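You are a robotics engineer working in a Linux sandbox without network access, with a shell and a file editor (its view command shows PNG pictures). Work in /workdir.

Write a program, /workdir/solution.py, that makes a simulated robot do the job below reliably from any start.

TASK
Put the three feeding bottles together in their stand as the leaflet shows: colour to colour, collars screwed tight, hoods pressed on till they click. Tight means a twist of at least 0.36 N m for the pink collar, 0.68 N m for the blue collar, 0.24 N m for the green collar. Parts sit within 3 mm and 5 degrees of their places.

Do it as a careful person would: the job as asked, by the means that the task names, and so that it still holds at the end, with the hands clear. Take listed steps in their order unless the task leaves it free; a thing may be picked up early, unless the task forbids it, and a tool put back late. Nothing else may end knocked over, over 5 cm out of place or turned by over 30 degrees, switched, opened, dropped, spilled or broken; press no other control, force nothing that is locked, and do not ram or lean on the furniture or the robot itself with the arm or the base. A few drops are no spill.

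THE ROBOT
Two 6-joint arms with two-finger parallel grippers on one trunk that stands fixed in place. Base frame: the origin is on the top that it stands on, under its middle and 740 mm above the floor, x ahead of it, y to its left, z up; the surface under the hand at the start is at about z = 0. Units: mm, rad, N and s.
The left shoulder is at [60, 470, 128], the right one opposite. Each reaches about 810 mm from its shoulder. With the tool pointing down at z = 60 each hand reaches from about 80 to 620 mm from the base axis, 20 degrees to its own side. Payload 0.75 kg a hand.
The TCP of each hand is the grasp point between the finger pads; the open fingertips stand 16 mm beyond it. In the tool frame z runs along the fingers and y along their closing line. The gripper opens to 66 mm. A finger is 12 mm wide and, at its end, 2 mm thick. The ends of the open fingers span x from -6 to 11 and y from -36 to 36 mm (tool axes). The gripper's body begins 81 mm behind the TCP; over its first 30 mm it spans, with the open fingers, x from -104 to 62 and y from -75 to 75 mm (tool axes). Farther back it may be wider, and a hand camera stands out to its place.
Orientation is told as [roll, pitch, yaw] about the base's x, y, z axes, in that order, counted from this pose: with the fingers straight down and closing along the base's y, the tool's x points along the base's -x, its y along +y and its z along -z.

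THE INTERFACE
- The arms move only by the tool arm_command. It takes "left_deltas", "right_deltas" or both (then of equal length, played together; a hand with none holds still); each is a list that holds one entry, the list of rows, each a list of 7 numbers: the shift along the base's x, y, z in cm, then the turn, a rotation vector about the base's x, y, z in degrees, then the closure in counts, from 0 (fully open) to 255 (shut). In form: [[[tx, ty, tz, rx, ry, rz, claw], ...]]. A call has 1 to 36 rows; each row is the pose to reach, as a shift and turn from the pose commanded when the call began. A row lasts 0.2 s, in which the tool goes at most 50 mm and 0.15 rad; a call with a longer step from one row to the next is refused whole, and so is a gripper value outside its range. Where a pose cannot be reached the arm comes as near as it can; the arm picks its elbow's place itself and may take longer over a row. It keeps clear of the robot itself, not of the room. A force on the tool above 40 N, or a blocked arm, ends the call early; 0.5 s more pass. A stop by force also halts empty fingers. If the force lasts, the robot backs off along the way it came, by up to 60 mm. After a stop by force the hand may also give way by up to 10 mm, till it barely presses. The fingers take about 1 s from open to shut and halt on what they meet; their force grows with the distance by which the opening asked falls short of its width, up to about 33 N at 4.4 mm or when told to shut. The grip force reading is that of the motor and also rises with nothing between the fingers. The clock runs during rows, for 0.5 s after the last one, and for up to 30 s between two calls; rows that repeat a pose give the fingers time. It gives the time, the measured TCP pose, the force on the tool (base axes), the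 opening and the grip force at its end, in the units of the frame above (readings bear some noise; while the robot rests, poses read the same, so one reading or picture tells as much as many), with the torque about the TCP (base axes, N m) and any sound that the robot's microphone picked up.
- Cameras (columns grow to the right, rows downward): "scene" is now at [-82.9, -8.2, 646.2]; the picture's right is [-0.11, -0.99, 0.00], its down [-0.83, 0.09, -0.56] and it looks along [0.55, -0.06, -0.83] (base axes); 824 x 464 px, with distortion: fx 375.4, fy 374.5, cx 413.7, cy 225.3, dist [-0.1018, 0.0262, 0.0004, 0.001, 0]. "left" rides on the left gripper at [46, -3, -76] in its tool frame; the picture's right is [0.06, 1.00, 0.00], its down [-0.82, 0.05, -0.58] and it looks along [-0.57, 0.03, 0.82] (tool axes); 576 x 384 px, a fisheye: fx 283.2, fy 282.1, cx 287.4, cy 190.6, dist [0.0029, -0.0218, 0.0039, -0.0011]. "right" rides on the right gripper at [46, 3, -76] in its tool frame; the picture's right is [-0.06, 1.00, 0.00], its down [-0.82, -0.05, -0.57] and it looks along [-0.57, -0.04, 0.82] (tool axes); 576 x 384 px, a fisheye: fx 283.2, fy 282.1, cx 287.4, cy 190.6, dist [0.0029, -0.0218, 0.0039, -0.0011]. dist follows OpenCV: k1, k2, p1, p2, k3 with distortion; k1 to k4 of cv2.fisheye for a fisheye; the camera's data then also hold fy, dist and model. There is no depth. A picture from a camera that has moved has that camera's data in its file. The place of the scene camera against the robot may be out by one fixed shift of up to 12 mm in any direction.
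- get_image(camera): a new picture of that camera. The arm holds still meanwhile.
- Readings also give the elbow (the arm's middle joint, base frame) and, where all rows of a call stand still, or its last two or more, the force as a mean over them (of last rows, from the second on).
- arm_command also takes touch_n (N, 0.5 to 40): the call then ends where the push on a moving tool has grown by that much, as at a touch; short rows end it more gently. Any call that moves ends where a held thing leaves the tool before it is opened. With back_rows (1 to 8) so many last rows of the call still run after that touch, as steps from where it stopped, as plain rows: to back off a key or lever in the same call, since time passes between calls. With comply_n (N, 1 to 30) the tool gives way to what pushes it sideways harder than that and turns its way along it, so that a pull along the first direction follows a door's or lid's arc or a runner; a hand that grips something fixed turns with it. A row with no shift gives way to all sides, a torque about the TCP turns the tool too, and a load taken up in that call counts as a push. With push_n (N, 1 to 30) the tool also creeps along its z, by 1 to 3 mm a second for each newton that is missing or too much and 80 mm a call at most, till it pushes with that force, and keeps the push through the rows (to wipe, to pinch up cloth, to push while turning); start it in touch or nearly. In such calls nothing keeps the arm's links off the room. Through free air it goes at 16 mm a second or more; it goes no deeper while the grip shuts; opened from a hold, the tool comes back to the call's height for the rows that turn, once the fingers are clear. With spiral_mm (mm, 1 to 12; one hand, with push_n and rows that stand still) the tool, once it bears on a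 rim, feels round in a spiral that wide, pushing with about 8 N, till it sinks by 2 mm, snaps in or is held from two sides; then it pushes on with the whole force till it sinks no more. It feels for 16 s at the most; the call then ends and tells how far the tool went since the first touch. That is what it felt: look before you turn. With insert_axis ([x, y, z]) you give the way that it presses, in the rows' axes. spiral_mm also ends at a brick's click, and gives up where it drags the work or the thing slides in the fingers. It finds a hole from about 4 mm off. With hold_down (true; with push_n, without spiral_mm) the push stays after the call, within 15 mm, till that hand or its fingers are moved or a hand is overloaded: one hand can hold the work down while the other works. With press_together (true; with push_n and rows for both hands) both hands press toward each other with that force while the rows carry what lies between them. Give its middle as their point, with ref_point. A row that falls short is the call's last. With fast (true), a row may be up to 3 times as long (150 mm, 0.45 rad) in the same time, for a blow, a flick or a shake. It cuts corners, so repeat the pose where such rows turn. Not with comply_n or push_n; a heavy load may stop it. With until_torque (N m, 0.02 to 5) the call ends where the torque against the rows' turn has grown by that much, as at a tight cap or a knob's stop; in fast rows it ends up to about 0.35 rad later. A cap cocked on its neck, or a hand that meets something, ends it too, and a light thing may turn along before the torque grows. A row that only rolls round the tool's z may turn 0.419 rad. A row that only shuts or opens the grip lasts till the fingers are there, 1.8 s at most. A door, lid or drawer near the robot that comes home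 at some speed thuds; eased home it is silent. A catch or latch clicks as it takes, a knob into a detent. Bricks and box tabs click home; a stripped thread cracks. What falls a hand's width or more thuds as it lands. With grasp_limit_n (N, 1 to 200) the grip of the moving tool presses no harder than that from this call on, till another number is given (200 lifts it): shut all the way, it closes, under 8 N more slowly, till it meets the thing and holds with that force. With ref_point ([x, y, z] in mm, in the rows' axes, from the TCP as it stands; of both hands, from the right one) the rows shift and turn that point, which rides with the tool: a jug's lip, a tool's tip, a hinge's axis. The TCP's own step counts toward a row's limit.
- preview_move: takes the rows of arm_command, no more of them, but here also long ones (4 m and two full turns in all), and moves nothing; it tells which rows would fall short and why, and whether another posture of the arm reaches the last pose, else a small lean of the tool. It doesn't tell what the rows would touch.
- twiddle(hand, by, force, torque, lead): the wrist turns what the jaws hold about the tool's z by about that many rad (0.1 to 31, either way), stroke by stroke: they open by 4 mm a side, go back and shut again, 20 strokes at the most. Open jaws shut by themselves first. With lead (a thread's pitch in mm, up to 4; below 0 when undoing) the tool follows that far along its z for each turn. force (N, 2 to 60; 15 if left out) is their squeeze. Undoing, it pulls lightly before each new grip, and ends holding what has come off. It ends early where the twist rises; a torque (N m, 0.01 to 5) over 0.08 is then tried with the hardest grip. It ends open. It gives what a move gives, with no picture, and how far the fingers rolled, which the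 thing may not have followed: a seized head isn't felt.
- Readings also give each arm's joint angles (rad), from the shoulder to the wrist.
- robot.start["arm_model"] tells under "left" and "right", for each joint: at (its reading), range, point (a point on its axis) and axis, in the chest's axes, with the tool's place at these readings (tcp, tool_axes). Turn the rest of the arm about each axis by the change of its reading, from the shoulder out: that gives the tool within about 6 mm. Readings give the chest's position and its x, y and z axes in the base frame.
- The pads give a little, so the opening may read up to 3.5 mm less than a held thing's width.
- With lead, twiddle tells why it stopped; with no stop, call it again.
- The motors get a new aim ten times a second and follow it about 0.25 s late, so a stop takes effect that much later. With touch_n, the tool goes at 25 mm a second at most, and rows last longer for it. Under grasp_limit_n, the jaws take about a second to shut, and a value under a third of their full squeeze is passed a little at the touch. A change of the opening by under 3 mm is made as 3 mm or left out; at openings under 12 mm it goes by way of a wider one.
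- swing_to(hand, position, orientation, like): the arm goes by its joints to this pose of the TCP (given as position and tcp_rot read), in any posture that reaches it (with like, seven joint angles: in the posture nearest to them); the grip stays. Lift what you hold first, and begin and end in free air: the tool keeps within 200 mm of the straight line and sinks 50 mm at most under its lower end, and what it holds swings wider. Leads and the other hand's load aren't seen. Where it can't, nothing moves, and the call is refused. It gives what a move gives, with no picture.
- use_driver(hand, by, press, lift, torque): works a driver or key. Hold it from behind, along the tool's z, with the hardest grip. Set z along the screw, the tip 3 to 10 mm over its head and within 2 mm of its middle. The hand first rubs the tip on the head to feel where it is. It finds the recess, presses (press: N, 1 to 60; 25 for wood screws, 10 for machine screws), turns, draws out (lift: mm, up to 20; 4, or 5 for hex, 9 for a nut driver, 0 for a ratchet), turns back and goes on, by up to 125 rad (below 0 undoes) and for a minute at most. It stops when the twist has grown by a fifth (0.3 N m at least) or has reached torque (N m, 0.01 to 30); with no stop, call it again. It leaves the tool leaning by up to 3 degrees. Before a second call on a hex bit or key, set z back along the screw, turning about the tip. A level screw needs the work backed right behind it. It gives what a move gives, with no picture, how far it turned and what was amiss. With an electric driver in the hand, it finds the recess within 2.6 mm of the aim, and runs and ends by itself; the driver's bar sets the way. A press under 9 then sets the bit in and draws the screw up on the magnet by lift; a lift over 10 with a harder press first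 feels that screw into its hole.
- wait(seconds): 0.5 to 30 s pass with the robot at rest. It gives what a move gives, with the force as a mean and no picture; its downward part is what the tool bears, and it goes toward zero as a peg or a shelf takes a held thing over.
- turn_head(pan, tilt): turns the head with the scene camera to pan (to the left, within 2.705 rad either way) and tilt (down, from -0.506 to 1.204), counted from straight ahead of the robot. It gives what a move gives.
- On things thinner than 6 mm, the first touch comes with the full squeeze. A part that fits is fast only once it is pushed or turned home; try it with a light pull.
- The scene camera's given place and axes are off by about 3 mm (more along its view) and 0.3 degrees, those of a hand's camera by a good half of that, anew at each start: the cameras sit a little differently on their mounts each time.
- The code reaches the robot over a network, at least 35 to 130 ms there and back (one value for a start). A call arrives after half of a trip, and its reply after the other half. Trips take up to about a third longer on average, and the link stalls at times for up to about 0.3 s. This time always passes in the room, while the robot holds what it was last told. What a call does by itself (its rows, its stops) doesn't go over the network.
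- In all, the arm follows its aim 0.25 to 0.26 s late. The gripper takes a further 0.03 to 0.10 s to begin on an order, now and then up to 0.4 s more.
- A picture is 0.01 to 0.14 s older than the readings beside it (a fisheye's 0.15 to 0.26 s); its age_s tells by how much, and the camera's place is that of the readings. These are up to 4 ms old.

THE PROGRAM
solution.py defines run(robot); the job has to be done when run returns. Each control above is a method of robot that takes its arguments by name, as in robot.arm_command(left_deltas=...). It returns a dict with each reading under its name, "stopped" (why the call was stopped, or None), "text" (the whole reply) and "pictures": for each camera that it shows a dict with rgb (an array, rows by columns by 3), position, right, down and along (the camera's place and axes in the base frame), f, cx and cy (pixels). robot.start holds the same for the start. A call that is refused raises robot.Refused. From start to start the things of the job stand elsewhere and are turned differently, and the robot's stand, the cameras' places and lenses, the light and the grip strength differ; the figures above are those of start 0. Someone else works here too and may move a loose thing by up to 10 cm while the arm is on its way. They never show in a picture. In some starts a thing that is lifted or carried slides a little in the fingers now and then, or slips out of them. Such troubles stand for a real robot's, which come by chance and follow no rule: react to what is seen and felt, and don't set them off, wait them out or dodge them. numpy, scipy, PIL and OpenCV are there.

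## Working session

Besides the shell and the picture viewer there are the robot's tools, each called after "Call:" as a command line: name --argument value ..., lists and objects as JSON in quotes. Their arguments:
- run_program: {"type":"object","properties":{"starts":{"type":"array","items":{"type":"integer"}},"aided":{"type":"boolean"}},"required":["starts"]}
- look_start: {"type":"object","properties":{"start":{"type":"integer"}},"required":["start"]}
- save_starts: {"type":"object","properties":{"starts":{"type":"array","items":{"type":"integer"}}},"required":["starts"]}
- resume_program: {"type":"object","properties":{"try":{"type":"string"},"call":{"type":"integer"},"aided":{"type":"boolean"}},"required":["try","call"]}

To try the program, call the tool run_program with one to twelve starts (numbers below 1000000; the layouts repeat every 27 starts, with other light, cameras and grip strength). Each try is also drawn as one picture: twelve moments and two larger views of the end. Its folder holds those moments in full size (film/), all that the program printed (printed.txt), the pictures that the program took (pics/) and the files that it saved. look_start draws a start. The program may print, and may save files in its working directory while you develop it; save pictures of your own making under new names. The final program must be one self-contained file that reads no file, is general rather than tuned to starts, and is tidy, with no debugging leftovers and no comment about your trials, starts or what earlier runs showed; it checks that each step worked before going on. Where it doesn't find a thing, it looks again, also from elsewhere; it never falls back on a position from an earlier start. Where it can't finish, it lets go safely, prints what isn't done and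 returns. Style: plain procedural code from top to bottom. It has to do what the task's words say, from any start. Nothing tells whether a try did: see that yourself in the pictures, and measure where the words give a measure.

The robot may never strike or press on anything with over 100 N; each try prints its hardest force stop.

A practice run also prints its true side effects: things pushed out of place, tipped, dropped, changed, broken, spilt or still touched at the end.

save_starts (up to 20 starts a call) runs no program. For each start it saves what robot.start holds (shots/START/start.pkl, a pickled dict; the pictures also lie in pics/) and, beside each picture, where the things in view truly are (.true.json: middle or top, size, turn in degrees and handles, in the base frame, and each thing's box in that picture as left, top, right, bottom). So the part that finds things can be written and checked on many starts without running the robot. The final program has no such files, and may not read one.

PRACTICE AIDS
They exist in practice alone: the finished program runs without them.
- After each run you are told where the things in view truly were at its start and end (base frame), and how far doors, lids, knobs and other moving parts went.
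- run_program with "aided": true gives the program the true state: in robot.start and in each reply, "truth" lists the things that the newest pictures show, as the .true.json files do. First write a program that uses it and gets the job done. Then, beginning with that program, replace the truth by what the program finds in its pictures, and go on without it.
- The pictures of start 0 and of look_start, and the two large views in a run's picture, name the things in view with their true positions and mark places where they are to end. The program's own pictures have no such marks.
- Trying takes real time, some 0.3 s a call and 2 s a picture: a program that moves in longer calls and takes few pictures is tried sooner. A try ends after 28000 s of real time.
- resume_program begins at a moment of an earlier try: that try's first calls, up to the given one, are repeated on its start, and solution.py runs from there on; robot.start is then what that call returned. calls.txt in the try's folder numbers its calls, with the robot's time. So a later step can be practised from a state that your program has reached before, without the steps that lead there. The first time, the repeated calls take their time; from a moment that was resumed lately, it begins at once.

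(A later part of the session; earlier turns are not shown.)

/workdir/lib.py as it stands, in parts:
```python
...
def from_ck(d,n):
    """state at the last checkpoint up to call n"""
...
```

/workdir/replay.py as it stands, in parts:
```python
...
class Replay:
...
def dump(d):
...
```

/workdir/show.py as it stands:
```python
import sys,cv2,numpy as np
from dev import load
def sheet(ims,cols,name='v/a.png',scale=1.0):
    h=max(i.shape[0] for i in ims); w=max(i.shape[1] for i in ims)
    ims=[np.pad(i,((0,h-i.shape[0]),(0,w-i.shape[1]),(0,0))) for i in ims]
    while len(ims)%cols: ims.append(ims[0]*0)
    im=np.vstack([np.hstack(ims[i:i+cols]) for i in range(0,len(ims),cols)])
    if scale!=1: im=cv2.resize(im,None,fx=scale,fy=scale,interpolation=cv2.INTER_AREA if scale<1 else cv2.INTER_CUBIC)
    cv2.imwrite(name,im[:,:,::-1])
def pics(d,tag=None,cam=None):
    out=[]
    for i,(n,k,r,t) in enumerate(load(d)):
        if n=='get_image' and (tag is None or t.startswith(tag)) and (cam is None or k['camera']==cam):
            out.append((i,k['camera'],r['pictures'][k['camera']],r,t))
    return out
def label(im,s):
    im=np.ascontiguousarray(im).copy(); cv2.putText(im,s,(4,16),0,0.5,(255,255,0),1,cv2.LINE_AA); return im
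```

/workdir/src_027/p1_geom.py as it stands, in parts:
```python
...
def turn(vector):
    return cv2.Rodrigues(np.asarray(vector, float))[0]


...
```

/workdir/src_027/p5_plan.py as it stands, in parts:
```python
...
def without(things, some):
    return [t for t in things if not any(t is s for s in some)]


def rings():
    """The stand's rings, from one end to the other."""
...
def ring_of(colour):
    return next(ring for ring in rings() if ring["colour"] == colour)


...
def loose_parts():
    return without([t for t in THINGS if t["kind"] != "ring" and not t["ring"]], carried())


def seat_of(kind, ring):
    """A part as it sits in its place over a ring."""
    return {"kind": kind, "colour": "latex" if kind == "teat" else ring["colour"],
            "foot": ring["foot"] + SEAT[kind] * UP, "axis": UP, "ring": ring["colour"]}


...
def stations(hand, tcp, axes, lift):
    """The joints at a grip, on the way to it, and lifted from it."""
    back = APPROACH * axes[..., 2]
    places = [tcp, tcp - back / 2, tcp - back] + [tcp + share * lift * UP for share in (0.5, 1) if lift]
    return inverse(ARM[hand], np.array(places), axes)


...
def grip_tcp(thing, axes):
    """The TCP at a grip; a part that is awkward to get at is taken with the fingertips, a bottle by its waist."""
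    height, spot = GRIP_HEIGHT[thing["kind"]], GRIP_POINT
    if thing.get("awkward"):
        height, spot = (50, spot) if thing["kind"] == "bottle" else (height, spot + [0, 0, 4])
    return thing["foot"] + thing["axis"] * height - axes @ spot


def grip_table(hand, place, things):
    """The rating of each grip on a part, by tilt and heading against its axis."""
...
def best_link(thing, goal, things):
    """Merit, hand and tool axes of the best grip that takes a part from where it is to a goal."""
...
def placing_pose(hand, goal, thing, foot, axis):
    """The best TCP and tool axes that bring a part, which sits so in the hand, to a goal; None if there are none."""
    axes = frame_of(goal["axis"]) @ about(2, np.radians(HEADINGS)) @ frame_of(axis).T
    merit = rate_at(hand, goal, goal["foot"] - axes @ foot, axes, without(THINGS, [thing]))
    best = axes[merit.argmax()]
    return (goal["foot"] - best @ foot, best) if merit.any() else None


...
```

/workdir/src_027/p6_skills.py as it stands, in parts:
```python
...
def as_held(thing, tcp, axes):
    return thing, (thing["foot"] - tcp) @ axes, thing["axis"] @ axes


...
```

```bash
cd /workdir && sed -n 322,372p src/p6*.py; cat src/p1*.py | sed -n 1,220p
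```

```text
    lift(robot, hand, LIFT[part["kind"]])
    check_hold(hand, take_view(robot, hand))


def sight(robot, hand, goal):
    """Measures the carried part against its goal; gives the goal as it now is."""
    views = look(robot, hand)
    part, seen = HELD[hand][0][0], check_hold(hand, views[0])
    if not goal["ring"]:
        return goal
    if not seen:
        raise Setback(f"can't see how the {name_of(part)} sits in the hand")
    if part["foot"][2] > goal["foot"][2] + 30:
        check_stack(goal["ring"], views)
    seat = seat_seen(part, goal["ring"], views, HELD_SPREAD[part["kind"]], pose_now(hand)[1])
    hold(hand, [part])
    return seat


def is_lined_up(part, goal):
    return np.linalg.norm((part["foot"] - goal["foot"])[:2]) < 10 and part["axis"] @ goal["axis"] > 0.99


def hover_over(robot, hand, goal):
    """Carries the part to above its goal, also if the stand is moved meanwhile; gives the goal as it then is."""
    for _ in range(4):
        pose = placing_pose(hand, goal, *HELD[hand][0])
        if pose is None:
            break
        stand_by(robot, OTHER[hand], goal, [pose])
        travel(robot, hand, pose[0] + LIFT[goal["kind"]] * UP, pose[1])
        goal = sight(robot, hand, goal)
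        if is_lined_up(HELD[hand][0][0], goal):
            return goal
    raise Setback(f"can't bring the {goal['kind']} to its place")


def line_up(robot, hand, goal, height):
    """Brings the carried part, straight, to a height over its goal; gives the tool axes for that."""
    _, foot, axis = HELD[hand][0]
    axes = pose_now(hand)[1]
    axes = turn(np.cross(axes @ axis, goal["axis"])) @ axes
    unless_stopped(glide(robot, hand, goal["foot"] + height * UP - axes @ foot, axes, step=12, rest=0))
    return axes


def lower(robot, hand, goal, height):
    """Lowers the carried part straight down to a height over its goal; gives the height that it comes to."""
    track_held(hand)
    part, (tcp, axes) = HELD[hand][0][0], pose_now(hand)
    drop = part["foot"][2] - goal["foot"][2] - height
"""Assembles three feeding bottles in their stand: bottles, teats, collars, hoods."""
from contextlib import suppress
from functools import lru_cache
from itertools import product

import cv2
import numpy as np
from scipy.optimize import linear_sum_assignment
from scipy.sparse.csgraph import dijkstra
from scipy.spatial.transform import Rotation

cv2.setNumThreads(1)

# ---------------------------------------------------------------- geometry

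UP = np.array([0.0, 0.0, 1.0])
LEVEL = np.eye(3)
FINGERS_DOWN = np.diag([-1.0, 1.0, -1.0])
HANDS = ("left", "right")
OTHER = {"left": "right", "right": "left"}


def unit(v):
    return v / (np.linalg.norm(v, axis=-1, keepdims=True) + 1e-12)


def about(axis, angle):
    """Rotation matrices about a coordinate axis, for any array of angles."""
    m = np.zeros(np.shape(angle) + (3, 3))
    i, j = (axis + 1) % 3, (axis + 2) % 3
    m[..., axis, axis] = 1
    m[..., i, i] = m[..., j, j] = np.cos(angle)
    m[..., j, i] = np.sin(angle)
    m[..., i, j] = -np.sin(angle)
    return m


def turn(vector):
    return cv2.Rodrigues(np.asarray(vector, float))[0]


def turn_vector(matrix):
    return Rotation.from_matrix(matrix).as_rotvec()


def frame_of(axis):
    """The smallest rotation that takes the vertical to this axis."""
    if axis[2] < -0.9999:
        return np.diag([1.0, -1.0, -1.0])
    k = np.array([[0, 0, axis[0]], [0, 0, axis[1]], [-axis[0], -axis[1], 0]])
    return np.eye(3) + k + k @ k / (1 + axis[2])


def lean_of(axis):
    return np.degrees(np.arccos(np.clip(axis[2], -1, 1)))


def tool_axes(heading, tilt):
    """Tool axes with the fingers leaning by tilt from straight down toward a heading (degrees)."""
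    return about(2, np.radians(heading)) @ about(1, -np.radians(tilt)) @ FINGERS_DOWN


def combinations(*values):
    return [v.ravel() for v in np.meshgrid(*values, indexing="ij")]


# ---------------------------------------------------------------- the arms

UPPER_ARM, ELBOW_OFFSET, FOREARM, WRIST_TO_TCP = 305.85, 0.19596, 300.0, 199.8
JOINT_LOW = np.array([-2.6, -1.5, 0.5, -2.6, 0.22, -2.75])
JOINT_HIGH = np.array([2.6, 1.195, 2.8, 2.6, 2.08, 2.75])


def arm_model(hand, error=np.zeros(18)):
    """An arm with errors of its joints (0:6), its foot (6:12) and its camera mount (12:18)."""
    side = 1.0 if hand == "left" else -1.0
    return {"sense": -side, "offset": error[:6], "foot": turn(error[9:12]),
            "shoulder": np.array([60.0, 470.0 * side, 128.0]) + error[6:9],
            "camera_shift": error[12:15], "camera_turn": turn(error[15:18])}


AS_READ = {hand: arm_model(hand) for hand in HANDS}
ARM = dict(AS_READ)


def forward(arm, joints):
    """TCP, tool axes, elbow and wrist for any array of joint readings."""
    q = np.moveaxis(joints + arm["offset"], -1, 0)
    waist = arm["foot"] @ about(2, arm["sense"] * q[0])
    elbow = arm["shoulder"] + (waist @ about(1, q[1] + ELBOW_OFFSET))[..., 2] * UPPER_ARM
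    fore = waist @ about(1, q[1] + q[2])
    wrist = elbow + fore[..., 2] * FOREARM
    axes = fore @ about(2, arm["sense"] * q[3]) @ about(1, q[4]) @ about(2, arm["sense"] * q[5])
    return wrist + axes[..., 2] * WRIST_TO_TCP, axes, elbow, wrist


def inverse(arm, tcp, axes):
    """Joint readings for any array of poses; out of reach, the arm is stretched toward them."""
    w = (tcp - axes[..., 2] * WRIST_TO_TCP - arm["shoulder"]) @ arm["foot"]
    d = np.clip(np.linalg.norm(w, axis=-1), 50, UPPER_ARM + FOREARM - 0.01)
    waist = np.arctan2(w[..., 1], w[..., 0])
    slope = np.arctan2(np.hypot(w[..., 0], w[..., 1]), w[..., 2])
    upper = slope - np.arccos((UPPER_ARM ** 2 + d * d - FOREARM ** 2) / (2 * UPPER_ARM * d))
    fore = slope + np.arccos((FOREARM ** 2 + d * d - UPPER_ARM ** 2) / (2 * FOREARM * d))
    m = np.swapaxes(arm["foot"] @ about(2, waist) @ about(1, fore), -1, -2) @ axes
    q = [arm["sense"] * waist, upper - ELBOW_OFFSET, fore - upper + ELBOW_OFFSET,
         arm["sense"] * np.arctan2(m[..., 1, 2], m[..., 0, 2]),
         np.arccos(np.clip(m[..., 2, 2], -1, 1)),
         arm["sense"] * np.arctan2(m[..., 2, 1], -m[..., 2, 0])]
    return np.stack(q, -1) - arm["offset"]


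def joint_room(joints):
    """How far the nearest joint is from the end of the range that is used (rad)."""
    return np.minimum(joints - JOINT_LOW, JOINT_HIGH - joints).min(-1)


def jacobian(arm, joints):
    tcp, axes, elbow, wrist = forward(arm, joints)
    pivots = np.array([arm["shoulder"]] * 2 + [elbow] + [wrist] * 3)
    steps = forward(arm, joints + 1e-5 * np.eye(6))[1] @ axes.T
    spins = np.stack([steps[:, 2, 1], steps[:, 0, 2], steps[:, 1, 0]], 1) / 1e-5
    return np.vstack([np.cross(spins, tcp - pivots).T, spins.T])


# ---------------------------------------------------------------- room to move

# Balls (x, y, z, radius) that cover the hand in tool axes; a finger's y counts from its pad.
FINGER_BALLS = np.array([
    [3.5, 0.5, 12, 4.5], [3, 2, 3, 6.5], [3, 4, -8, 8.5], [-3, 7, -21, 8.5], [10, 7, -21, 8.5],
    [-6, 11, -36, 11], [14, 11, -36, 11], [-7, 14, -53, 13], [16, 14, -53, 13], [3, 14, -68, 17]])
BODY_BALLS = np.array([
    [0, -56, -95, 23], [0, -28, -95, 23], [0, 0, -95, 23], [0, 28, -95, 23], [0, 56, -95, 23],
    [47, 0, -85, 17], [-82, 0, -105, 32], [-42, 0, -118, 24], [0, 0, -130, 36],
    [0, 0, -167, 40], [0, 0, -200, 36]])
FOREARM_BALLS = np.array([[0.87, 32], [0.73, 34], [0.59, 32], [0.45, 30], [0.31, 34], [0.17, 44], [0, 52]])
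UPPER_ARM_BALLS = np.array([[295, 38], [260, 27], [230, 26], [200, 26], [170, 26], [135, 28], [40, 60]])
ON_FINGERS, ON_LINKS = 2 * len(FINGER_BALLS), len(FOREARM_BALLS) + len(UPPER_ARM_BALLS)


def arm_balls(hand, joints, opening, load=np.zeros((0, 4))):
    """Centres and radii of the balls that cover the fingers, the hand, the links and a load."""
    arm = ARM[hand]
    finger = FINGER_BALLS + [0, opening / 2, 0, 0]
    local = np.vstack([finger, finger * [1, -1, 1, 1], load, BODY_BALLS])
    tcp, axes, elbow, wrist = forward(arm, joints)
    elbow, wrist = elbow[..., None, :], wrist[..., None, :]
    q = np.moveaxis(joints + arm["offset"], -1, 0)
    bar = (arm["foot"] @ about(2, arm["sense"] * q[0]) @ about(1, q[1]))[..., None, :, 2]
    centres = [tcp[..., None, :] + local[:, :3] @ np.swapaxes(axes, -1, -2),
               elbow + FOREARM_BALLS[:, :1] * (wrist - elbow),
               arm["shoulder"] + UPPER_ARM_BALLS[:, :1] * bar]
    radii = [local[:, 3], FOREARM_BALLS[:, 1], UPPER_ARM_BALLS[:, 1]]
    return np.concatenate(centres, -2), np.concatenate(radii)


def cylinder_distances(points, cylinders):
    """Distance from each point to the nearest of some cylinders: rows of centre, axis, radius, half length."""
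    flat = points.reshape(-1, 3).astype(np.float32).T
    square, least = np.sum(flat ** 2, 0), np.full(flat.shape[1], 1e6, np.float32)
    for row in cylinders.astype(np.float32):
        centre, axis = row[:3], row[3:6]
        along = axis @ flat - axis @ centre
        out = np.sqrt(np.maximum(square - (2 * centre) @ flat + centre @ centre - along ** 2, 0)) - row[6]
        least = np.minimum(least, np.maximum(out, 0) ** 2 + np.maximum(np.abs(along) - row[7], 0) ** 2)
    return np.sqrt(least).reshape(points.shape[:-1])


def box_distances(points, box):
    centre, axes, half = box
    d = np.abs((points - centre) @ axes) - half
    return np.linalg.norm(np.maximum(d, 0), axis=-1) + np.minimum(d.max(-1), 0)


def ball_gaps(centres, radii, others, other_radii):
    """The least gap between each set of balls and one other set."""
    square = np.sum(centres ** 2, -1)[..., None] - 2 * centres @ others.T + np.sum(others ** 2, 1)
    return (np.sqrt(np.maximum(square, 0)) - radii[:, None] - other_radii).min((-1, -2))
```

```bash
cd /workdir && cat src/p2*.py; ls runs/027_start426 | head -80; cat tq.py
```

```text
# ---------------------------------------------------------------- moving the arms

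STIFFNESS = np.array([43, 265, 227, 10.5, 37, 10.4]) * 1000     # N mm per rad
OUT_OF_REACH = "out of reach"
READING = {}    # the newest readings
COMMAND = {}    # per hand: the joints last commanded
CLAW = {}       # per hand: the closure last commanded
SLIDING = {}    # per hand: the way each joint last moved
TRIM = {}       # per hand: the fine correction in force
ADRIFT = set()  # the hands whose command is known only roughly, since a stop
SOUNDS = []     # what the microphone has picked up


class Setback(Exception):
    """A step didn't work; the job goes on from what is seen then."""


def unless_stopped(reason):
    if reason:
        raise Setback(reason)


def read_pose(hand):
    axes = Rotation.from_euler("xyz", READING[hand + "_tcp_rot"]).as_matrix() @ FINGERS_DOWN
    return np.array(READING[hand + "_position"], float), axes


def joints_at(hand, tcp, axes):
    """The joint readings, sharpened by a pose read with them."""
    q = np.delete(np.array(READING[hand + "_joint angles"], float), 2)
    p, r = forward(AS_READ[hand], q)[:2]
    weight = np.array([0.01, 0.01, 0.01, 1, 1, 1])
    j = jacobian(AS_READ[hand], q) * weight[:, None]
    miss = np.concatenate([tcp - p, turn_vector(axes @ r.T)]) * weight
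    return q + np.linalg.solve(j.T @ j + np.eye(6), j.T @ miss)


def joints_now(hand):
    return joints_at(hand, *read_pose(hand))


def pose_now(hand):
    return forward(ARM[hand], joints_now(hand))[:2]


def opening_now(hand):
    return READING[hand + "_width"]


def claw_for(opening):
    return float(np.clip((66 - opening) / 0.26, 0, 255))


def joint_lag(hand, joints):
    """By how much the soft joints sag, and half the band within which friction holds them."""
    tcp, _, _, wrist = forward(AS_READ[hand], joints)
    reach = np.linalg.norm(((tcp + wrist) / 2 - AS_READ[hand]["shoulder"])[..., :2], axis=-1)
    load = ((reach - 100) / 520)[..., None]
    sag = np.array([0, -0.002, -0.0097, 0, -0.0016, 0]) + load * [0, -0.022, 0, 0, 0, 0]
    return sag, np.array([0.0054, 0, 0.008, 0.0036, 0.0024, 0.0063]) + load * [0, 0.0145, 0, 0, 0, 0]


def with_lead(hand, path, force=None):
    """Joint commands under which the arm follows a path, and presses with a force if given."""
    sag, band = joint_lag(hand, path)
    commands, last = path + sag + TRIM[hand], joints_now(hand)
    for i, q in enumerate(path):
        moves = np.abs(q - last) > 0.0015
        SLIDING[hand] = np.where(moves, np.sign(q - last), SLIDING[hand])
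        last = np.where(moves, q, last)
        commands[i] += SLIDING[hand] * band[i]
        if force is not None:
            commands[i] += np.broadcast_to(force, (len(path), 3))[i] @ jacobian(ARM[hand], q)[:3] / STIFFNESS
    return commands


def step_sizes(hand, path, shift, swing):
    """The steps of a joint path, in units of the given shift (mm) or swing (rad) of the tool."""
    tcp, axes = forward(AS_READ[hand], path)[:2]
    cosine = (np.sum(axes[1:] * axes[:-1], (1, 2)) - 1) / 2
    return np.max([np.linalg.norm(np.diff(tcp, axis=0), axis=1) / shift,
                   np.arccos(np.clip(cosine, -1, 1)) / swing,
                   np.abs(np.diff(path, axis=0)).max(1) / (1.6 * swing)], 0)


def resample(rows, places):
    return np.stack([np.interp(places, np.arange(len(rows)), c) for c in rows.T], 1)


def paced(hand, corners, shift=42, swing=0.13):
    """Rows along a joint path, at most this shift and swing apart and gentle at both ends."""
    fine = resample(np.array(corners), np.linspace(0, len(corners) - 1, 12 * len(corners) - 11))
    gone = np.concatenate([[0], np.cumsum(step_sizes(hand, fine, shift, swing) + 1e-9)])
    n = int(gone[-1] + 2.3)
    pace = np.minimum(1, np.minimum(0.5 * np.arange(1, n + 1), 0.36 * np.arange(n, 0, -1)))
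    return resample(fine, np.interp(np.cumsum(pace) / pace.sum() * gone[-1], gone, np.arange(len(fine))))


def lose_command(hand):
    """Notes that an arm has been told to stay where it is, which it does by a command that makes up for its sag."""
    joints = joints_now(hand)
    COMMAND[hand] = joints + joint_lag(hand, joints)[0]
    ADRIFT.add(hand)


def drive(robot, commands, rest=1, claws=None, **options):
    """Plays joint commands on one hand or both; gives the reason if they ended early."""
    n = max(len(c) for c in commands.values()) + rest
    paths = {h: resample(np.vstack([COMMAND[h], c]), np.arange(n + 1)) for h, c in commands.items()}
    places = np.arange(n + 1.0)
    for _ in range(3):
        sizes = np.max([step_sizes(h, resample(p, places), 47, 0.142) for h, p in paths.items()], 0)
        places = np.hstack([0] + [np.linspace(a, b, int(size) + 2)[1:] for a, b, size in zip(places, places[1:], sizes)])
    for chunk in np.array_split(places[1:], (len(places) + 34) // 36):
        rows = {}
        for hand, path in paths.items():
            tcp, axes = forward(AS_READ[hand], np.vstack([COMMAND[hand], resample(path, chunk)]))[:2]
            claw = [CLAW[hand] if claws is None else claws[min(int(np.ceil(c)), len(claws)) - 1] for c in chunk]
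            rows[hand + "_deltas"] = [np.column_stack([
                (tcp[1:] - tcp[0]) / 10, np.degrees(turn_vector(axes[1:] @ axes[0].T)), claw]).tolist()]
        reply = robot.arm_command(**rows, **options)
        READING.update(reply)
        SOUNDS.append(str(reply.get("heard") or ""))
        for hand, path in paths.items():
            COMMAND[hand], CLAW[hand] = resample(path, chunk[-1:])[0], rows[hand + "_deltas"][0][-1][6]
        if reply["stopped"] or OUT_OF_REACH in reply["text"]:
            for hand in HANDS if reply["stopped"] else paths:
                lose_command(hand)
            return reply["stopped"] or OUT_OF_REACH
    return None


def command_anew(robot, hand, joints):
    """Sends an arm to nearby joints by an absolute command, on which later shifts can build."""
    command = with_lead(hand, joints[None])[0]
    tcp, axes = forward(AS_READ[hand], command)[:2]
    angles = Rotation.from_matrix(axes @ FINGERS_DOWN).as_euler("xyz")
    with suppress(robot.Refused):
        READING.update(robot.swing_to(hand=hand, position=tcp.tolist(), orientation=angles.tolist(),
                                      like=list(READING[hand + "_joint angles"])))
        COMMAND[hand] = command
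        ADRIFT.discard(hand)


def line_to(hand, tcp, axes, step=8):
    """The joints along a straight line from the hand's pose to the given one."""
    p, r = pose_now(hand)
    swing = turn_vector(axes @ r.T)
    n = int(max(np.linalg.norm(tcp - p) / step, np.linalg.norm(swing) / 0.05)) + 1
    t = np.arange(n + 1)[:, None] / n
    return inverse(ARM[hand], p + t * (tcp - p), Rotation.from_rotvec(t * swing).as_matrix() @ r)


def glide(robot, hand, tcp, axes, step=16, rest=1):
    """Moves the hand straight to a pose."""
    return drive(robot, {hand: with_lead(hand, paced(hand, line_to(hand, tcp, axes), step))}, rest)


def nudge(robot, hand, change, rows=1):
    """Turns some joints a little from the command in force, and leaves the others as they are."""
    change = change * (np.abs(change) > 0.001)
    way = np.where(change != 0, np.sign(change), SLIDING[hand])
    start = COMMAND[hand] + 0.85 * (way - SLIDING[hand]) * joint_lag(hand, joints_now(hand))[1]
    SLIDING[hand] = way
    return drive(robot, {hand: np.linspace(start, start + change, rows + 1)[1:]})


def point_now(hand, point):
    tcp, axes = pose_now(hand)
    return tcp + axes @ point


def point_slopes(hand, joints, point):
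    """How a point that rides with the tool shifts, and the tool turns, with each joint."""
    j = jacobian(ARM[hand], joints)
    return np.vstack([j[:3] + np.cross(j[3:].T, forward(ARM[hand], joints)[1] @ point).T, j[3:]])


def settle(robot, hand, point, target, within, tries, height_within=2.5):
    """Brings a point that rides with the tool to a target, mainly by the light wrist joints; gives the miss."""
    for attempt in range(tries + 1):
        miss = target - point_now(hand, point)
        if attempt == tries or (np.linalg.norm(miss[:2]) < within and abs(miss[2]) < height_within):
            return miss
        freedom = np.array([0.5 if np.linalg.norm(miss[:2]) > 3 else 0, 0, 0.6, 1, 1, 0])
        j = point_slopes(hand, joints_now(hand), point)[:3] * freedom
        change = freedom * (j.T @ np.linalg.solve(j @ j.T + 400 * np.eye(3), np.clip(miss, -8, 8)))
        TRIM[hand] = TRIM[hand] + change
        reason = nudge(robot, hand, change)
        if reason != OUT_OF_REACH:
            unless_stopped(reason)


def ease(robot, hand, point, target, axes):
    """A short, slow move of a point that rides with the tool, without the shoulder, whose friction is the worst."""
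    start = joints = joints_now(hand)
    weights = np.array([1, 1, 1, 50, 50, 50])
    for _ in range(5):
        tcp, turned = forward(ARM[hand], joints)[:2]
        miss = weights * np.concatenate([target - tcp - turned @ point, turn_vector(axes @ turned.T)])
        j = weights[:, None] * point_slopes(hand, joints, point) * [1, 0, 1, 1, 1, 1]
        joints = joints + np.linalg.solve(j.T @ j + 100 * np.eye(6), j.T @ miss)
    unless_stopped(nudge(robot, hand, joints - start, int(step_sizes(hand, np.array([start, joints]), 4, 0.08)[0]) + 1))


def set_grip(robot, hand, claw, limit=200):
    CLAW[hand] = claw
    return drive(robot, {hand: COMMAND[hand][None]}, grasp_limit_n=limit)


def wake(robot):
    """Gives both arms a known command, a little above where they are."""
    for hand in HANDS:
        CLAW[hand], SLIDING[hand], TRIM[hand] = 0, np.zeros(6), np.zeros(6)
        lose_command(hand)
        command_anew(robot, hand, inverse(AS_READ[hand], read_pose(hand)[0] + 5 * UP, FINGERS_DOWN))
calls.txt
ck0032.pkl
ck0050.pkl
ck0077.pkl
ck0102.pkl
ck0128.pkl
ck0158.pkl
ck0182.pkl
ck0204.pkl
ck0228.pkl
ck0254.pkl
ck0279.pkl
ck0344.pkl
ck0408.pkl
ck0473.pkl
ck0501.pkl
ck0516.pkl
ck0545.pkl
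ck0561.pkl
ck0724.pkl
ck0891.pkl
ck0895.pkl
film
film.png
log.pkl
out.txt
pics
printed.txt
solution.py
"""planning only: the job with teleporting skills"""
from lib import *
np.set_printoptions(precision=0,suppress=True,linewidth=200)
for s in [int(a) for a in sys.argv[1:]] or range(27):
    m=fresh(); T=start_truth(s); m.THINGS[:]=true_things(m,T); m.ROOM.update(true_room(m,T)); t0=time.process_time(); out=[]
    m.READING['clock']=0
    def transfer(robot,part,goal):
        merit,hand,axes=m.best_link(part,goal,m.THINGS); tilt=np.degrees(np.arccos(-axes[:,2]@part['axis']))
        if not goal['ring']: out.append('%s DOWN %s %s->%s/%.0f t%.0f m%.0f'%(hand[0],part['kind'][0],part['foot'][:2],goal['foot'][:2],m.lean_of(goal['axis']),tilt,merit))
        elif part['kind']=='teat': out.append('%s:t%.0f m%.0f'%(hand[0],tilt,merit))
        elif merit<5: out.append('%s:%s%.0f m%.0f'%(hand[0],part['kind'][0],tilt,merit))
        part.update(goal if goal['ring'] else m.settled(goal),awkward=False,clicked=True)
    def carry(robot,goal):
        for r,g in zip(m.rings(),goal): r.update(foot=g['foot'],carried=True)
        out.append('STAND')
    m.transfer=transfer; m.carry_stand=carry; m.park=m.inspect=lambda *a:None
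    m.screw_collar=lambda robot,ring,plan:m.stack_of(ring['colour'])[2].update(tight=True)
    m.assemble(None)
    print(s,'cpu %.0f'%(time.process_time()-t0),' | '.join(out),m.left_to_do(),flush=True)
```

```bash
cd /workdir && cat > t75.py <<'EOF'
from lib import *
np.set_printoptions(precision=2,suppress=True,linewidth=200)
m=from_ck('runs/027_start426',561)
part=[t for t in m.loose_parts() if t['kind']=='hood'][0]
seat=m.seat_of('hood',m.ring_of('green'))
print(part['foot'],seat['foot'],[r['foot'] for r in m.rings()])
for hand in m.HANDS:
    a=m.grip_table(hand,part,m.THINGS); b=m.grip_table(hand,seat,m.without(m.THINGS,[part]))
    print(hand); print(np.column_stack([m.TILTS,a.max(1),(a>0).sum(1),b.max(1),(b>0).sum(1)])[:22])
merit,hand,axes=m.best_link(part,seat,m.THINGS); print(merit,hand)
tcp=m.grip_tcp(part,axes); _,foot,axis=m.as_held(part,tcp,axes); print(foot,axis)
print(m.placing_pose(hand,seat,part,foot,axis))
for dx,dz,dt in [(0,0,0),(-2,0,0),(2,0,0),(0,-2,0),(0,2,0),(0,0,-1),(0,0,1),(0,0,-2),(0,0,2),(0,0,4),(0,0,-4)]:
    ax=m.turn(np.radians([0,dt,0]))@axis
    p=m.placing_pose(hand,seat,part,foot+[dx,0,dz],ax)
    print(dx,dz,dt,None if p is None else m.stations(hand,*p,55)[[0,2,4]])
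EOF
OMP_NUM_THREADS=1 python3 t75.py
```

```text
ck 0561
[379.66 177.98   7.74] [523.81 -47.19 146.15] [array([523.81, -47.19,  18.15]), array([440.41, -31.62,  16.76]), array([356.64, -16.06,  14.92])]
left
[[-22.5   29.11  35.     0.     0.  ]
 [-15.    28.76  44.     0.     0.  ]
 [ -7.5   28.5   42.     0.     0.  ]
 [  0.    28.34  42.     0.     0.  ]
 [  7.5   28.29  42.     0.     0.  ]
 [ 15.    28.36  40.     0.     0.  ]
 [ 22.5   28.53  40.     0.     0.  ]
 [ 30.    28.79  40.     0.     0.  ]
 [ 37.5   29.15  27.     0.     0.  ]
 [ 45.    29.58  18.     0.     0.  ]
 [ 50.    29.9   17.     0.     0.  ]
 [ 54.    29.96  14.     0.     0.  ]
 [ 57.5   29.96  14.     6.39   1.  ]
 [ 61.    24.52  12.    10.42   1.  ]
 [ 64.     0.     0.    11.95   1.  ]
 [ 68.     0.     0.    15.64   1.  ]
 [ 75.     0.     0.    20.17   1.  ]
 [ 82.5    0.     0.    22.34   3.  ]
 [ 90.     0.     0.    21.78   3.  ]
 [ 97.5    0.     0.    20.3    3.  ]
 [105.     0.     0.    18.72   2.  ]
 [112.5    0.     0.    14.     1.  ]]
right
[[-22.5    0.     0.     0.     0.  ]
 [-15.     0.     0.     0.     0.  ]
 [ -7.5    0.     0.     0.     0.  ]
 [  0.     0.     0.     0.     0.  ]
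 [  7.5    0.     0.     0.     0.  ]
 [ 15.     0.     0.     0.     0.  ]
 [ 22.5    0.     0.     0.     0.  ]
 [ 30.     0.     0.     9.8    2.  ]
 [ 37.5    0.     0.    21.01   4.  ]
 [ 45.     0.     0.    25.87   4.  ]
 [ 50.     0.     0.    27.84   5.  ]
 [ 54.     0.     0.    28.4    5.  ]
 [ 57.5    0.     0.    28.43   5.  ]
 [ 61.     0.     0.    29.52   5.  ]
 [ 64.     0.     0.    29.51   6.  ]
 [ 68.     0.     0.    29.48   6.  ]
 [ 75.     0.     0.    29.44   6.  ]
 [ 82.5    0.     0.    29.54   6.  ]
 [ 90.     0.     0.    29.38   7.  ]
 [ 97.5    0.     0.    29.38   7.  ]
 [105.     0.     0.    28.55   6.  ]
 [112.5    0.     0.    27.7    5.  ]]
6.111459389062008 left
[16.12 -0.   15.27] [-0.87  0.   -0.48]
(array([523.09, -41.69, 167.65]), array([[-0.06,  0.99,  0.11],
       [ 0.48,  0.13, -0.87],
       [-0.87,  0.  , -0.48]]))
0 0 0 [[ 0.65  0.81  0.85  0.98  0.85 -1.21]
 [ 0.57  0.6   1.12  1.04  0.89 -1.33]
 [ 0.65  0.81  0.66  0.86  0.96 -1.03]]
-2 0 0 [[ 0.65  0.81  0.86  0.98  0.84 -1.22]
 [ 0.57  0.6   1.12  1.05  0.89 -1.34]
 [ 0.65  0.81  0.68  0.87  0.96 -1.04]]
2 0 0 [[ 0.65  0.82  0.84  0.97  0.85 -1.2 ]
 [ 0.57  0.6   1.11  1.04  0.89 -1.33]
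 [ 0.65  0.82  0.64  0.86  0.97 -1.02]]
0 -2 0 [[ 0.65  0.82  0.84  0.97  0.85 -1.21]
 [ 0.57  0.61  1.11  1.04  0.89 -1.33]
 [ 0.65  0.82  0.65  0.86  0.96 -1.02]]
0 2 0 [[ 0.65  0.81  0.86  0.98  0.85 -1.22]
 [ 0.57  0.6   1.12  1.05  0.89 -1.34]
 [ 0.65  0.81  0.68  0.87  0.96 -1.04]]
0 0 -1 [[ 0.66  0.82  0.83  0.94  0.86 -1.18]
 [ 0.57  0.61  1.09  1.01  0.9  -1.3 ]
 [ 0.66  0.83  0.63  0.83  0.98 -1.  ]]
0 0 1 [[ 0.65  0.81  0.87  1.01  0.84 -1.25]
 [ 0.56  0.6   1.14  1.08  0.88 -1.37]
 [ 0.65  0.8   0.7   0.89  0.94 -1.06]]
0 0 -2 [[ 0.66  0.83  0.8   0.91  0.88 -1.15]
 [ 0.58  0.61  1.07  0.98  0.91 -1.26]
 [ 0.66  0.84  0.59  0.8   1.01 -0.97]]
0 0 2 [[ 0.65  0.8   0.89  1.05  0.82 -1.28]
 [ 0.56  0.6   1.16  1.12  0.87 -1.41]
 [ 0.65  0.79  0.73  0.93  0.92 -1.09]]
0 0 4 [[ 0.61  0.9   0.73  1.09  0.99 -1.34]
 [ 0.52  0.7   1.    1.15  1.04 -1.46]
 [ 0.61  0.92  0.51  0.99  1.09 -1.14]]
0 0 -4 None
```

```bash
cd /workdir && grep -n -B12 "can't bring" runs/027_start411/out.txt runs/027_start429/out.txt | cut -c1-260; sed -n 40,75p runs/027_start427/out.txt | cut -c1-240
```

```text
runs/027_start411/out.txt-18-            <latex teat [ 358.3 -180.0    8.2] 0°> err [-2.8 -3.1  0.2] true z 31 tilt 0 yaw -31
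runs/027_start411/out.txt-19-            <latex teat [ 596.5 -264.9    8.1] 0°> err [-2.4 -2.9  0.1] true z 31 tilt 0 yaw 89
runs/027_start411/out.txt-20-            <latex teat [653.6 156.2   6.8] 29°> err [-2.3 -1.9 -0.1] true z 27 tilt 29 yaw 81 (cpu 18)
runs/027_start411/out.txt-21-  32    34  best_stand_place -> <green ring [547.0 -60.0  18.0] 0°> <blue ring [462.0 -60.0  18.0] 0°> <pink ring [377.0 -60.0  18.0] 1°> (cpu 38)
runs/027_start411/out.txt-22-  32    34  move_aside  <green collar [360.4 -66.8   8.1] 0°> <green ring [547.0 -60.0  18.0] 0°> <blue ring [462.0 -60.0  18.0] 0°> <pink ring [377.0 -60.0  18.0] 1°>
runs/027_start411/out.txt-23-  32    34   transfer  <green collar [360.4 -66.8   8.1] 0°> <green collar [ 495.0 -330.0    8.0] 0°>
runs/027_start411/out.txt-24-  37    72    follow_stand ->  err [-3.5 -2.1  0.1]  err [-2.8 -2.8 -0.0] 
runs/027_start411/out.txt-25-  37    72    refit -> <green collar [360.4 -66.7   8.2] 0°> err [-2.6 -2.8 -0.3] true z 20 tilt 0 yaw -107 sup 0.94 
runs/027_start411/out.txt-26-  37    72    pick_up  right <green collar [360.4 -66.7   8.2] 0°> axes(tilt 23 head 150)
runs/027_start411/out.txt-27-  38    74     settle -> [-0.5 -0.3  0.4] F [1.4 1.0 1.9] w 66.0 
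runs/027_start411/out.txt-28-  41    78     check_hold -> <green collar [360.3 -67.1  67.5] 1°> err [-2.7 -3.0  0.0] true z 79 tilt 1 yaw -107 in tool [ 6.2  0.7 16.6] [-21.5  -0.3 -53.1] sup 0.96 w 53.7 
runs/027_start411/out.txt-29-  41    78    put_down  right <green collar [ 495.0 -330.0    8.0] 0°>
runs/027_start411/out.txt:30:Setback: can't bring the collar to its place
--
runs/027_start411/out.txt-154- 215   298     search -> missing [('teat', 'latex')] 
runs/027_start411/out.txt-155- 215   298    find_again -> <latex teat [ 596.5 -264.9    8.1] 0°> => none 
runs/027_start411/out.txt-156- 215   298     seat_seen -> off [-1.1  0.1  0.3] lean 1.0 seat-nominal [ 1.3 -0.3  0.2] sup 0.98/0.9 0.65/0.3 0.18/0.7 err [-4.3 -3.9  1.4] true z 160 tilt 0 yaw -73 
runs/027_start411/out.txt-157- 215   298    check_seated -> True 
runs/027_start411/out.txt-158- 215   298  transfer  <latex teat [ 596.5 -264.9    8.1] 0°> <latex teat [462.3  59.5 137.6] 0° in blue>
runs/027_start411/out.txt-159- 219   306   follow_stand ->  err [-2.9 -4.7 -0.2]  err [-3.1 -5.2  0.7] 
runs/027_start411/out.txt-160- 219   306   refit -> <latex teat [ 595.8 -265.5    7.8] 0°> err [-3.2 -3.5 -0.2] true z 31 tilt 0 yaw 89 sup 1.00 
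runs/027_start411/out.txt-161- 219   306   pick_up  right <latex teat [ 595.8 -265.5    7.8] 0°> axes(tilt 37 head 45)
runs/027_start411/out.txt-162- 220   308    settle -> [-0.3 -0.2  0.2] F [-5.1 -1.1  1.1] w 45.8 
runs/027_start411/out.txt-163- 221   310    close_on -> right teat F [-3.5 -2.1  1.0] w 25.1 
runs/027_start411/out.txt-164- 223   312    check_hold -> <latex teat [ 597.1 -266.0   50.3] 0°> err [-3.0 -3.8  0.3] true z 73 tilt 1 yaw 89 in tool [17.7 -0.4 25.7] [-34.7   0.2 -45.6] sup 1.00 w 22.0 
runs/027_start411/out.txt-165- 223   312   put_in  right <latex teat [462.3  59.5 137.6] 0° in blue>
runs/027_start411/out.txt:166:Setback: can't bring the teat to its place
--
runs/027_start429/out.txt-181- 242   300     seat_seen -> off [ 0.2 -0.0  0.1] lean 0.2 seat-nominal [-0.5  1.0  0.4] sup 0.98/0.9 0.91/0.3 0.92/0.9 err [1.1 1.3 1.1] true z 147 tilt 0 yaw 172 
runs/027_start429/out.txt-182- 242   300    check_seated -> True 
runs/027_start429/out.txt-183- 242   300  transfer  <blue collar [649.9 252.0   7.7] 1°> <blue collar [461.1 -59.4 136.9] 0° in blue>
runs/027_start429/out.txt-184- 246   305   follow_stand ->  err [1.0 1.2 1.4]  err [1.2 0.0 0.6] 
runs/027_start429/out.txt-185- 246   305   refit -> <blue collar [649.8 252.2   7.6] 1°> err [ 1.9  2.0 -0.9] true z 20 tilt 0 yaw 80 sup 0.71 
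runs/027_start429/out.txt-186- 246   305   pick_up  left <blue collar [649.8 252.2   7.6] 1°> axes(tilt 38 head 8)
runs/027_start429/out.txt-187- 248   308    settle -> [-1.3 -0.7  0.5] F [ 0.6 -1.8  2.7] w 65.7 
runs/027_start429/out.txt-188- 251   311    check_hold -> <blue collar [648.5 257.7  66.1] 4°> err [ 2.1  2.2 -0.4] true z 78 tilt 4 yaw 83 in tool [12.2  0.5 12.6] [-38.2   0.9 -42.7] sup 0.76 w 53.5 
runs/027_start429/out.txt-189- 251   311   put_in  left <blue collar [461.1 -59.4 136.9] 0° in blue>
runs/027_start429/out.txt-190- 255   315    follow_stand ->  err [1.9 2.2 1.3]  err [2.1 0.8 0.5] 
runs/027_start429/out.txt-191- 255   315    check_hold -> <blue collar [461.8 -58.7 193.6] 7°> err [2.2 1.6 1.0] true z 204 tilt 7 yaw 9 in tool [14.1  1.2 16.3] [-32.5   0.7 -47.2] sup 0.84 w 53.5 
runs/027_start429/out.txt-192- 255   315    seat_seen -> off [ 1.3 -2.9 55.6] lean 11.5 seat-nominal [0.3 0.9 0.1] sup 0.76/0.8 0.00/0.0 0.76/0.3 err [ 2.7  0.1 -0.3] true z 204 tilt 7 yaw 9 
runs/027_start429/out.txt:193:Setback: can't bring the collar to its place
  41    98   follow_stand ->  err [-2.2  6.2  0.2]  err [-1.4  6.0 -0.3] 
  42   100   settle -> [ 0.1 -0.9 -0.0] F [0.8 0.5 2.6] w 22.4 
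  43   102   close_on -> right ring F [3.3 1.8 5.3] w 4.2 
  54   114   follow_stand ->  err [-1.9  4.5  0.2]  err [-1.6  4.1  0.2] 
  54   114  transfer  <pink bottle [506.0 319.7   0.3] 0°> <pink bottle [527.9 -77.3  18.2] 0° in pink>
  59   125   follow_stand ->  err [-1.4  5.1  0.2]  err [-1.0  4.8  0.2] 
  59   125   refit -> <pink bottle [504.1 319.0   1.0] 0°> err [-5.0  5.2  0.5] true z 63 tilt 0 yaw 135 sup 1.06 
  59   125   pick_up  left <pink bottle [504.1 319.0   1.0] 0°> axes(tilt 58 head 7)
  60   127    settle -> [0.5 0.2 0.5] F [-4.1  1.7  2.1] w 66.0 
  61   129    close_on -> left bottle F [-4.1  1.1  1.0] w 52.5 
      ! 62 stopped in row 5 (left hand): the held thing left the tool; the commanded pose is now the measured one | None
Setback: stopped in row 5 (left hand): the held thing left the tool; the commanded pose is now the measured one
  62   131  put_back  left
  64   132   check_hold -> <pink bottle [502.4 318.5  48.7] 1°> err [-5.1  5.8 39.2] true z 72 tilt 0 yaw 133 in tool [76.1  1.1 53.5] [-48.3  -0.7 -30.8] sup 0.00 w 39.5 
  64   132   put_down  left <pink bottle [504.1 319.0   1.0] 0°>
  65   133    command_anew -> left off [-0.4  0.6 -1.3] 
  69   134    follow_stand ->  err [-1.3  5.4  0.2]  err [-1.0  5.4  0.2] 
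  69   134    check_hold -> <pink bottle [502.5 317.0  51.5] 1°> err [-5.1  6.0 39.0] true z 75 tilt 1 yaw 134 in tool [76.1  1.1 53.5] [-48.3  -0.7 -30.8] sup 0.01 w 39.5 
      ! 71 stopped in row 11 (left hand): the force on the tool passed its limit at 40 N (the readings are from after the stop); the commanded pose is now the measured one | None
  71   139     lower X None (aim -2) off [17.0 -3.2] F [ 0.8 -0.5  1.6] w 39.7
Setback: stopped in row 11 (left hand): the force on the tool passed its limit at 40 N (the readings are from after the stop); the commanded pose is now the measured one
  71   139  put_back  left
  73   140   check_hold -> <pink bottle [532.2 318.1  12.5] 10°> err [0.5 6.3 9.1] true z 65 tilt 8 yaw 131 in tool [98.3  2.3 58.0] [-47.6  -0.9 -31.8] sup 0.53 w 39.7 
  73   140   put_down  left <pink bottle [504.1 319.0   1.0] 0°>
  74   141    command_anew -> left off [ 0.2 -0.3  0.1] 
  78   143    follow_stand ->  err [-1.3  5.4  0.2]  err [-1.0  5.4  0.2] 
  78   143    check_hold -> <pink bottle [499.6 318.0  49.5] 2°> err [0.2 5.6 7.0] true z 105 tilt 18 yaw 130 in tool [101.2   2.7  55.3] [-48.8  -1.2 -30.0] sup 0.63 w 39.6 
  80   147    lower -> 9.19 (aim -2) off [11.2  0.4] F [ 1.9  2.0 14.4] w 39.5 
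  85   150    follow_stand ->  err [-1.4  5.4  0.2]  err [-1.0  5.4  0.2] 
  85   150      search -> missing [] 
  85   150     find_again -> <pink bottle [504.0 319.2   0.0] 0°> => <pink bottle [482.4 317.8   1.2] 0°> err [-4.9  5.8  0.7] true z 63 tilt 0 yaw 131 
  85   150    refit -> <pink bottle [482.4 317.8   1.2] 0°> err [-4.9  5.8  0.7] true z 63 tilt 0 yaw 131 sup 1.08 
  85   150  transfer  <pink bottle [482.4 317.8   1.2] 0°> <pink bottle [528.2 -76.4  18.2] 0° in pink>
  89   159   follow_stand ->  err [-2.1  7.4 -0.1]  err [-1.8  7.5 -0.1] 
  89   159   refit -> <pink bottle [483.9 319.4   0.3] 0°> err [-3.3  7.5 -0.2] true z 63 tilt 0 yaw 131 sup 1.02 
  89   159   pick_up  left <pink bottle [483.9 319.4   0.3] 0°> axes(tilt 58 head -105)
```

```bash
cd /workdir && cat > t76.py <<'EOF'
"""replay a try, saving the state wherever placing_pose finds nothing in hover_over, and at check_hold in put_back"""
import sys,pickle,io,contextlib
from replay import *
d=sys.argv[1]; last=int(sys.argv[2])
G={}; exec(compile(open(d+'/solution.py').read().split('\nimport sys\n')[0],'sol','exec'),G); r=Replay(d); r.L=r.L[:last+1]; out=[]
pp=G['placing_pose']
def hook(hand,goal,*held):
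    p=pp(hand,goal,*held)
    if sys._getframe(1).f_code.co_name=='hover_over':
        G['READING'].pop('pictures',None)
        out.append(dict(n=r.n,hand=hand,none=p is None,state=pickle.dumps(({k:G[k] for k in tracer.STATE},goal))))
    return p
G['placing_pose']=hook
try:
    with contextlib.redirect_stdout(io.StringIO()): G['run'](r)
except (Done,r.Refused): pass
except AssertionError as e: print('diverged',e)
pickle.dump(out,open(d+'/hover.pkl','wb')); print(d,[(o['n'],o['none']) for o in out])
EOF
export OMP_NUM_THREADS=1
( time python3 t76.py runs/027_start411 226; time python3 t76.py runs/027_start429 258 ) > /tmp/a.log 2>&1 &
( time python3 t76.py runs/027_start426 620 ) > /tmp/b.log 2>&1 &
wait; cat /tmp/a.log /tmp/b.log; grep -n STATE tracer.py
```

```text
runs/027_start411 [(41, True), (43, False), (62, False), (84, False), (121, False), (148, False), (174, False), (201, False), (223, True), (225, False)]

real	2m4.693s
user	1m54.480s
sys	0m1.091s
runs/027_start429 [(41, False), (79, False), (103, False), (129, False), (155, False), (177, False), (202, False), (227, False), (251, False), (255, True), (258, False)]

real	1m10.872s
user	1m2.909s
sys	0m1.011s
runs/027_start426 [(59, False), (87, False), (110, False), (141, False), (167, False), (190, False), (213, False), (238, False), (263, False), (483, False), (525, False), (570, True), (572, False), (594, True), (596, False), (617, True), (619, False)]

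real	1m40.783s
user	1m29.690s
sys	0m1.254s
4:STATE='THINGS ROOM ERRORS GAINS MOUNT COMMAND CLAW SLIDING TRIM HELD READING ADRIFT NOT_FOUND CHANCE MISFIRES'.split()
126:            R['saved']=R['r'].n; RD.pop('pictures',None); pickle.dump({k:G[k] for k in STATE},open('ck%04d.pkl'%R['r'].n,'wb'))
```

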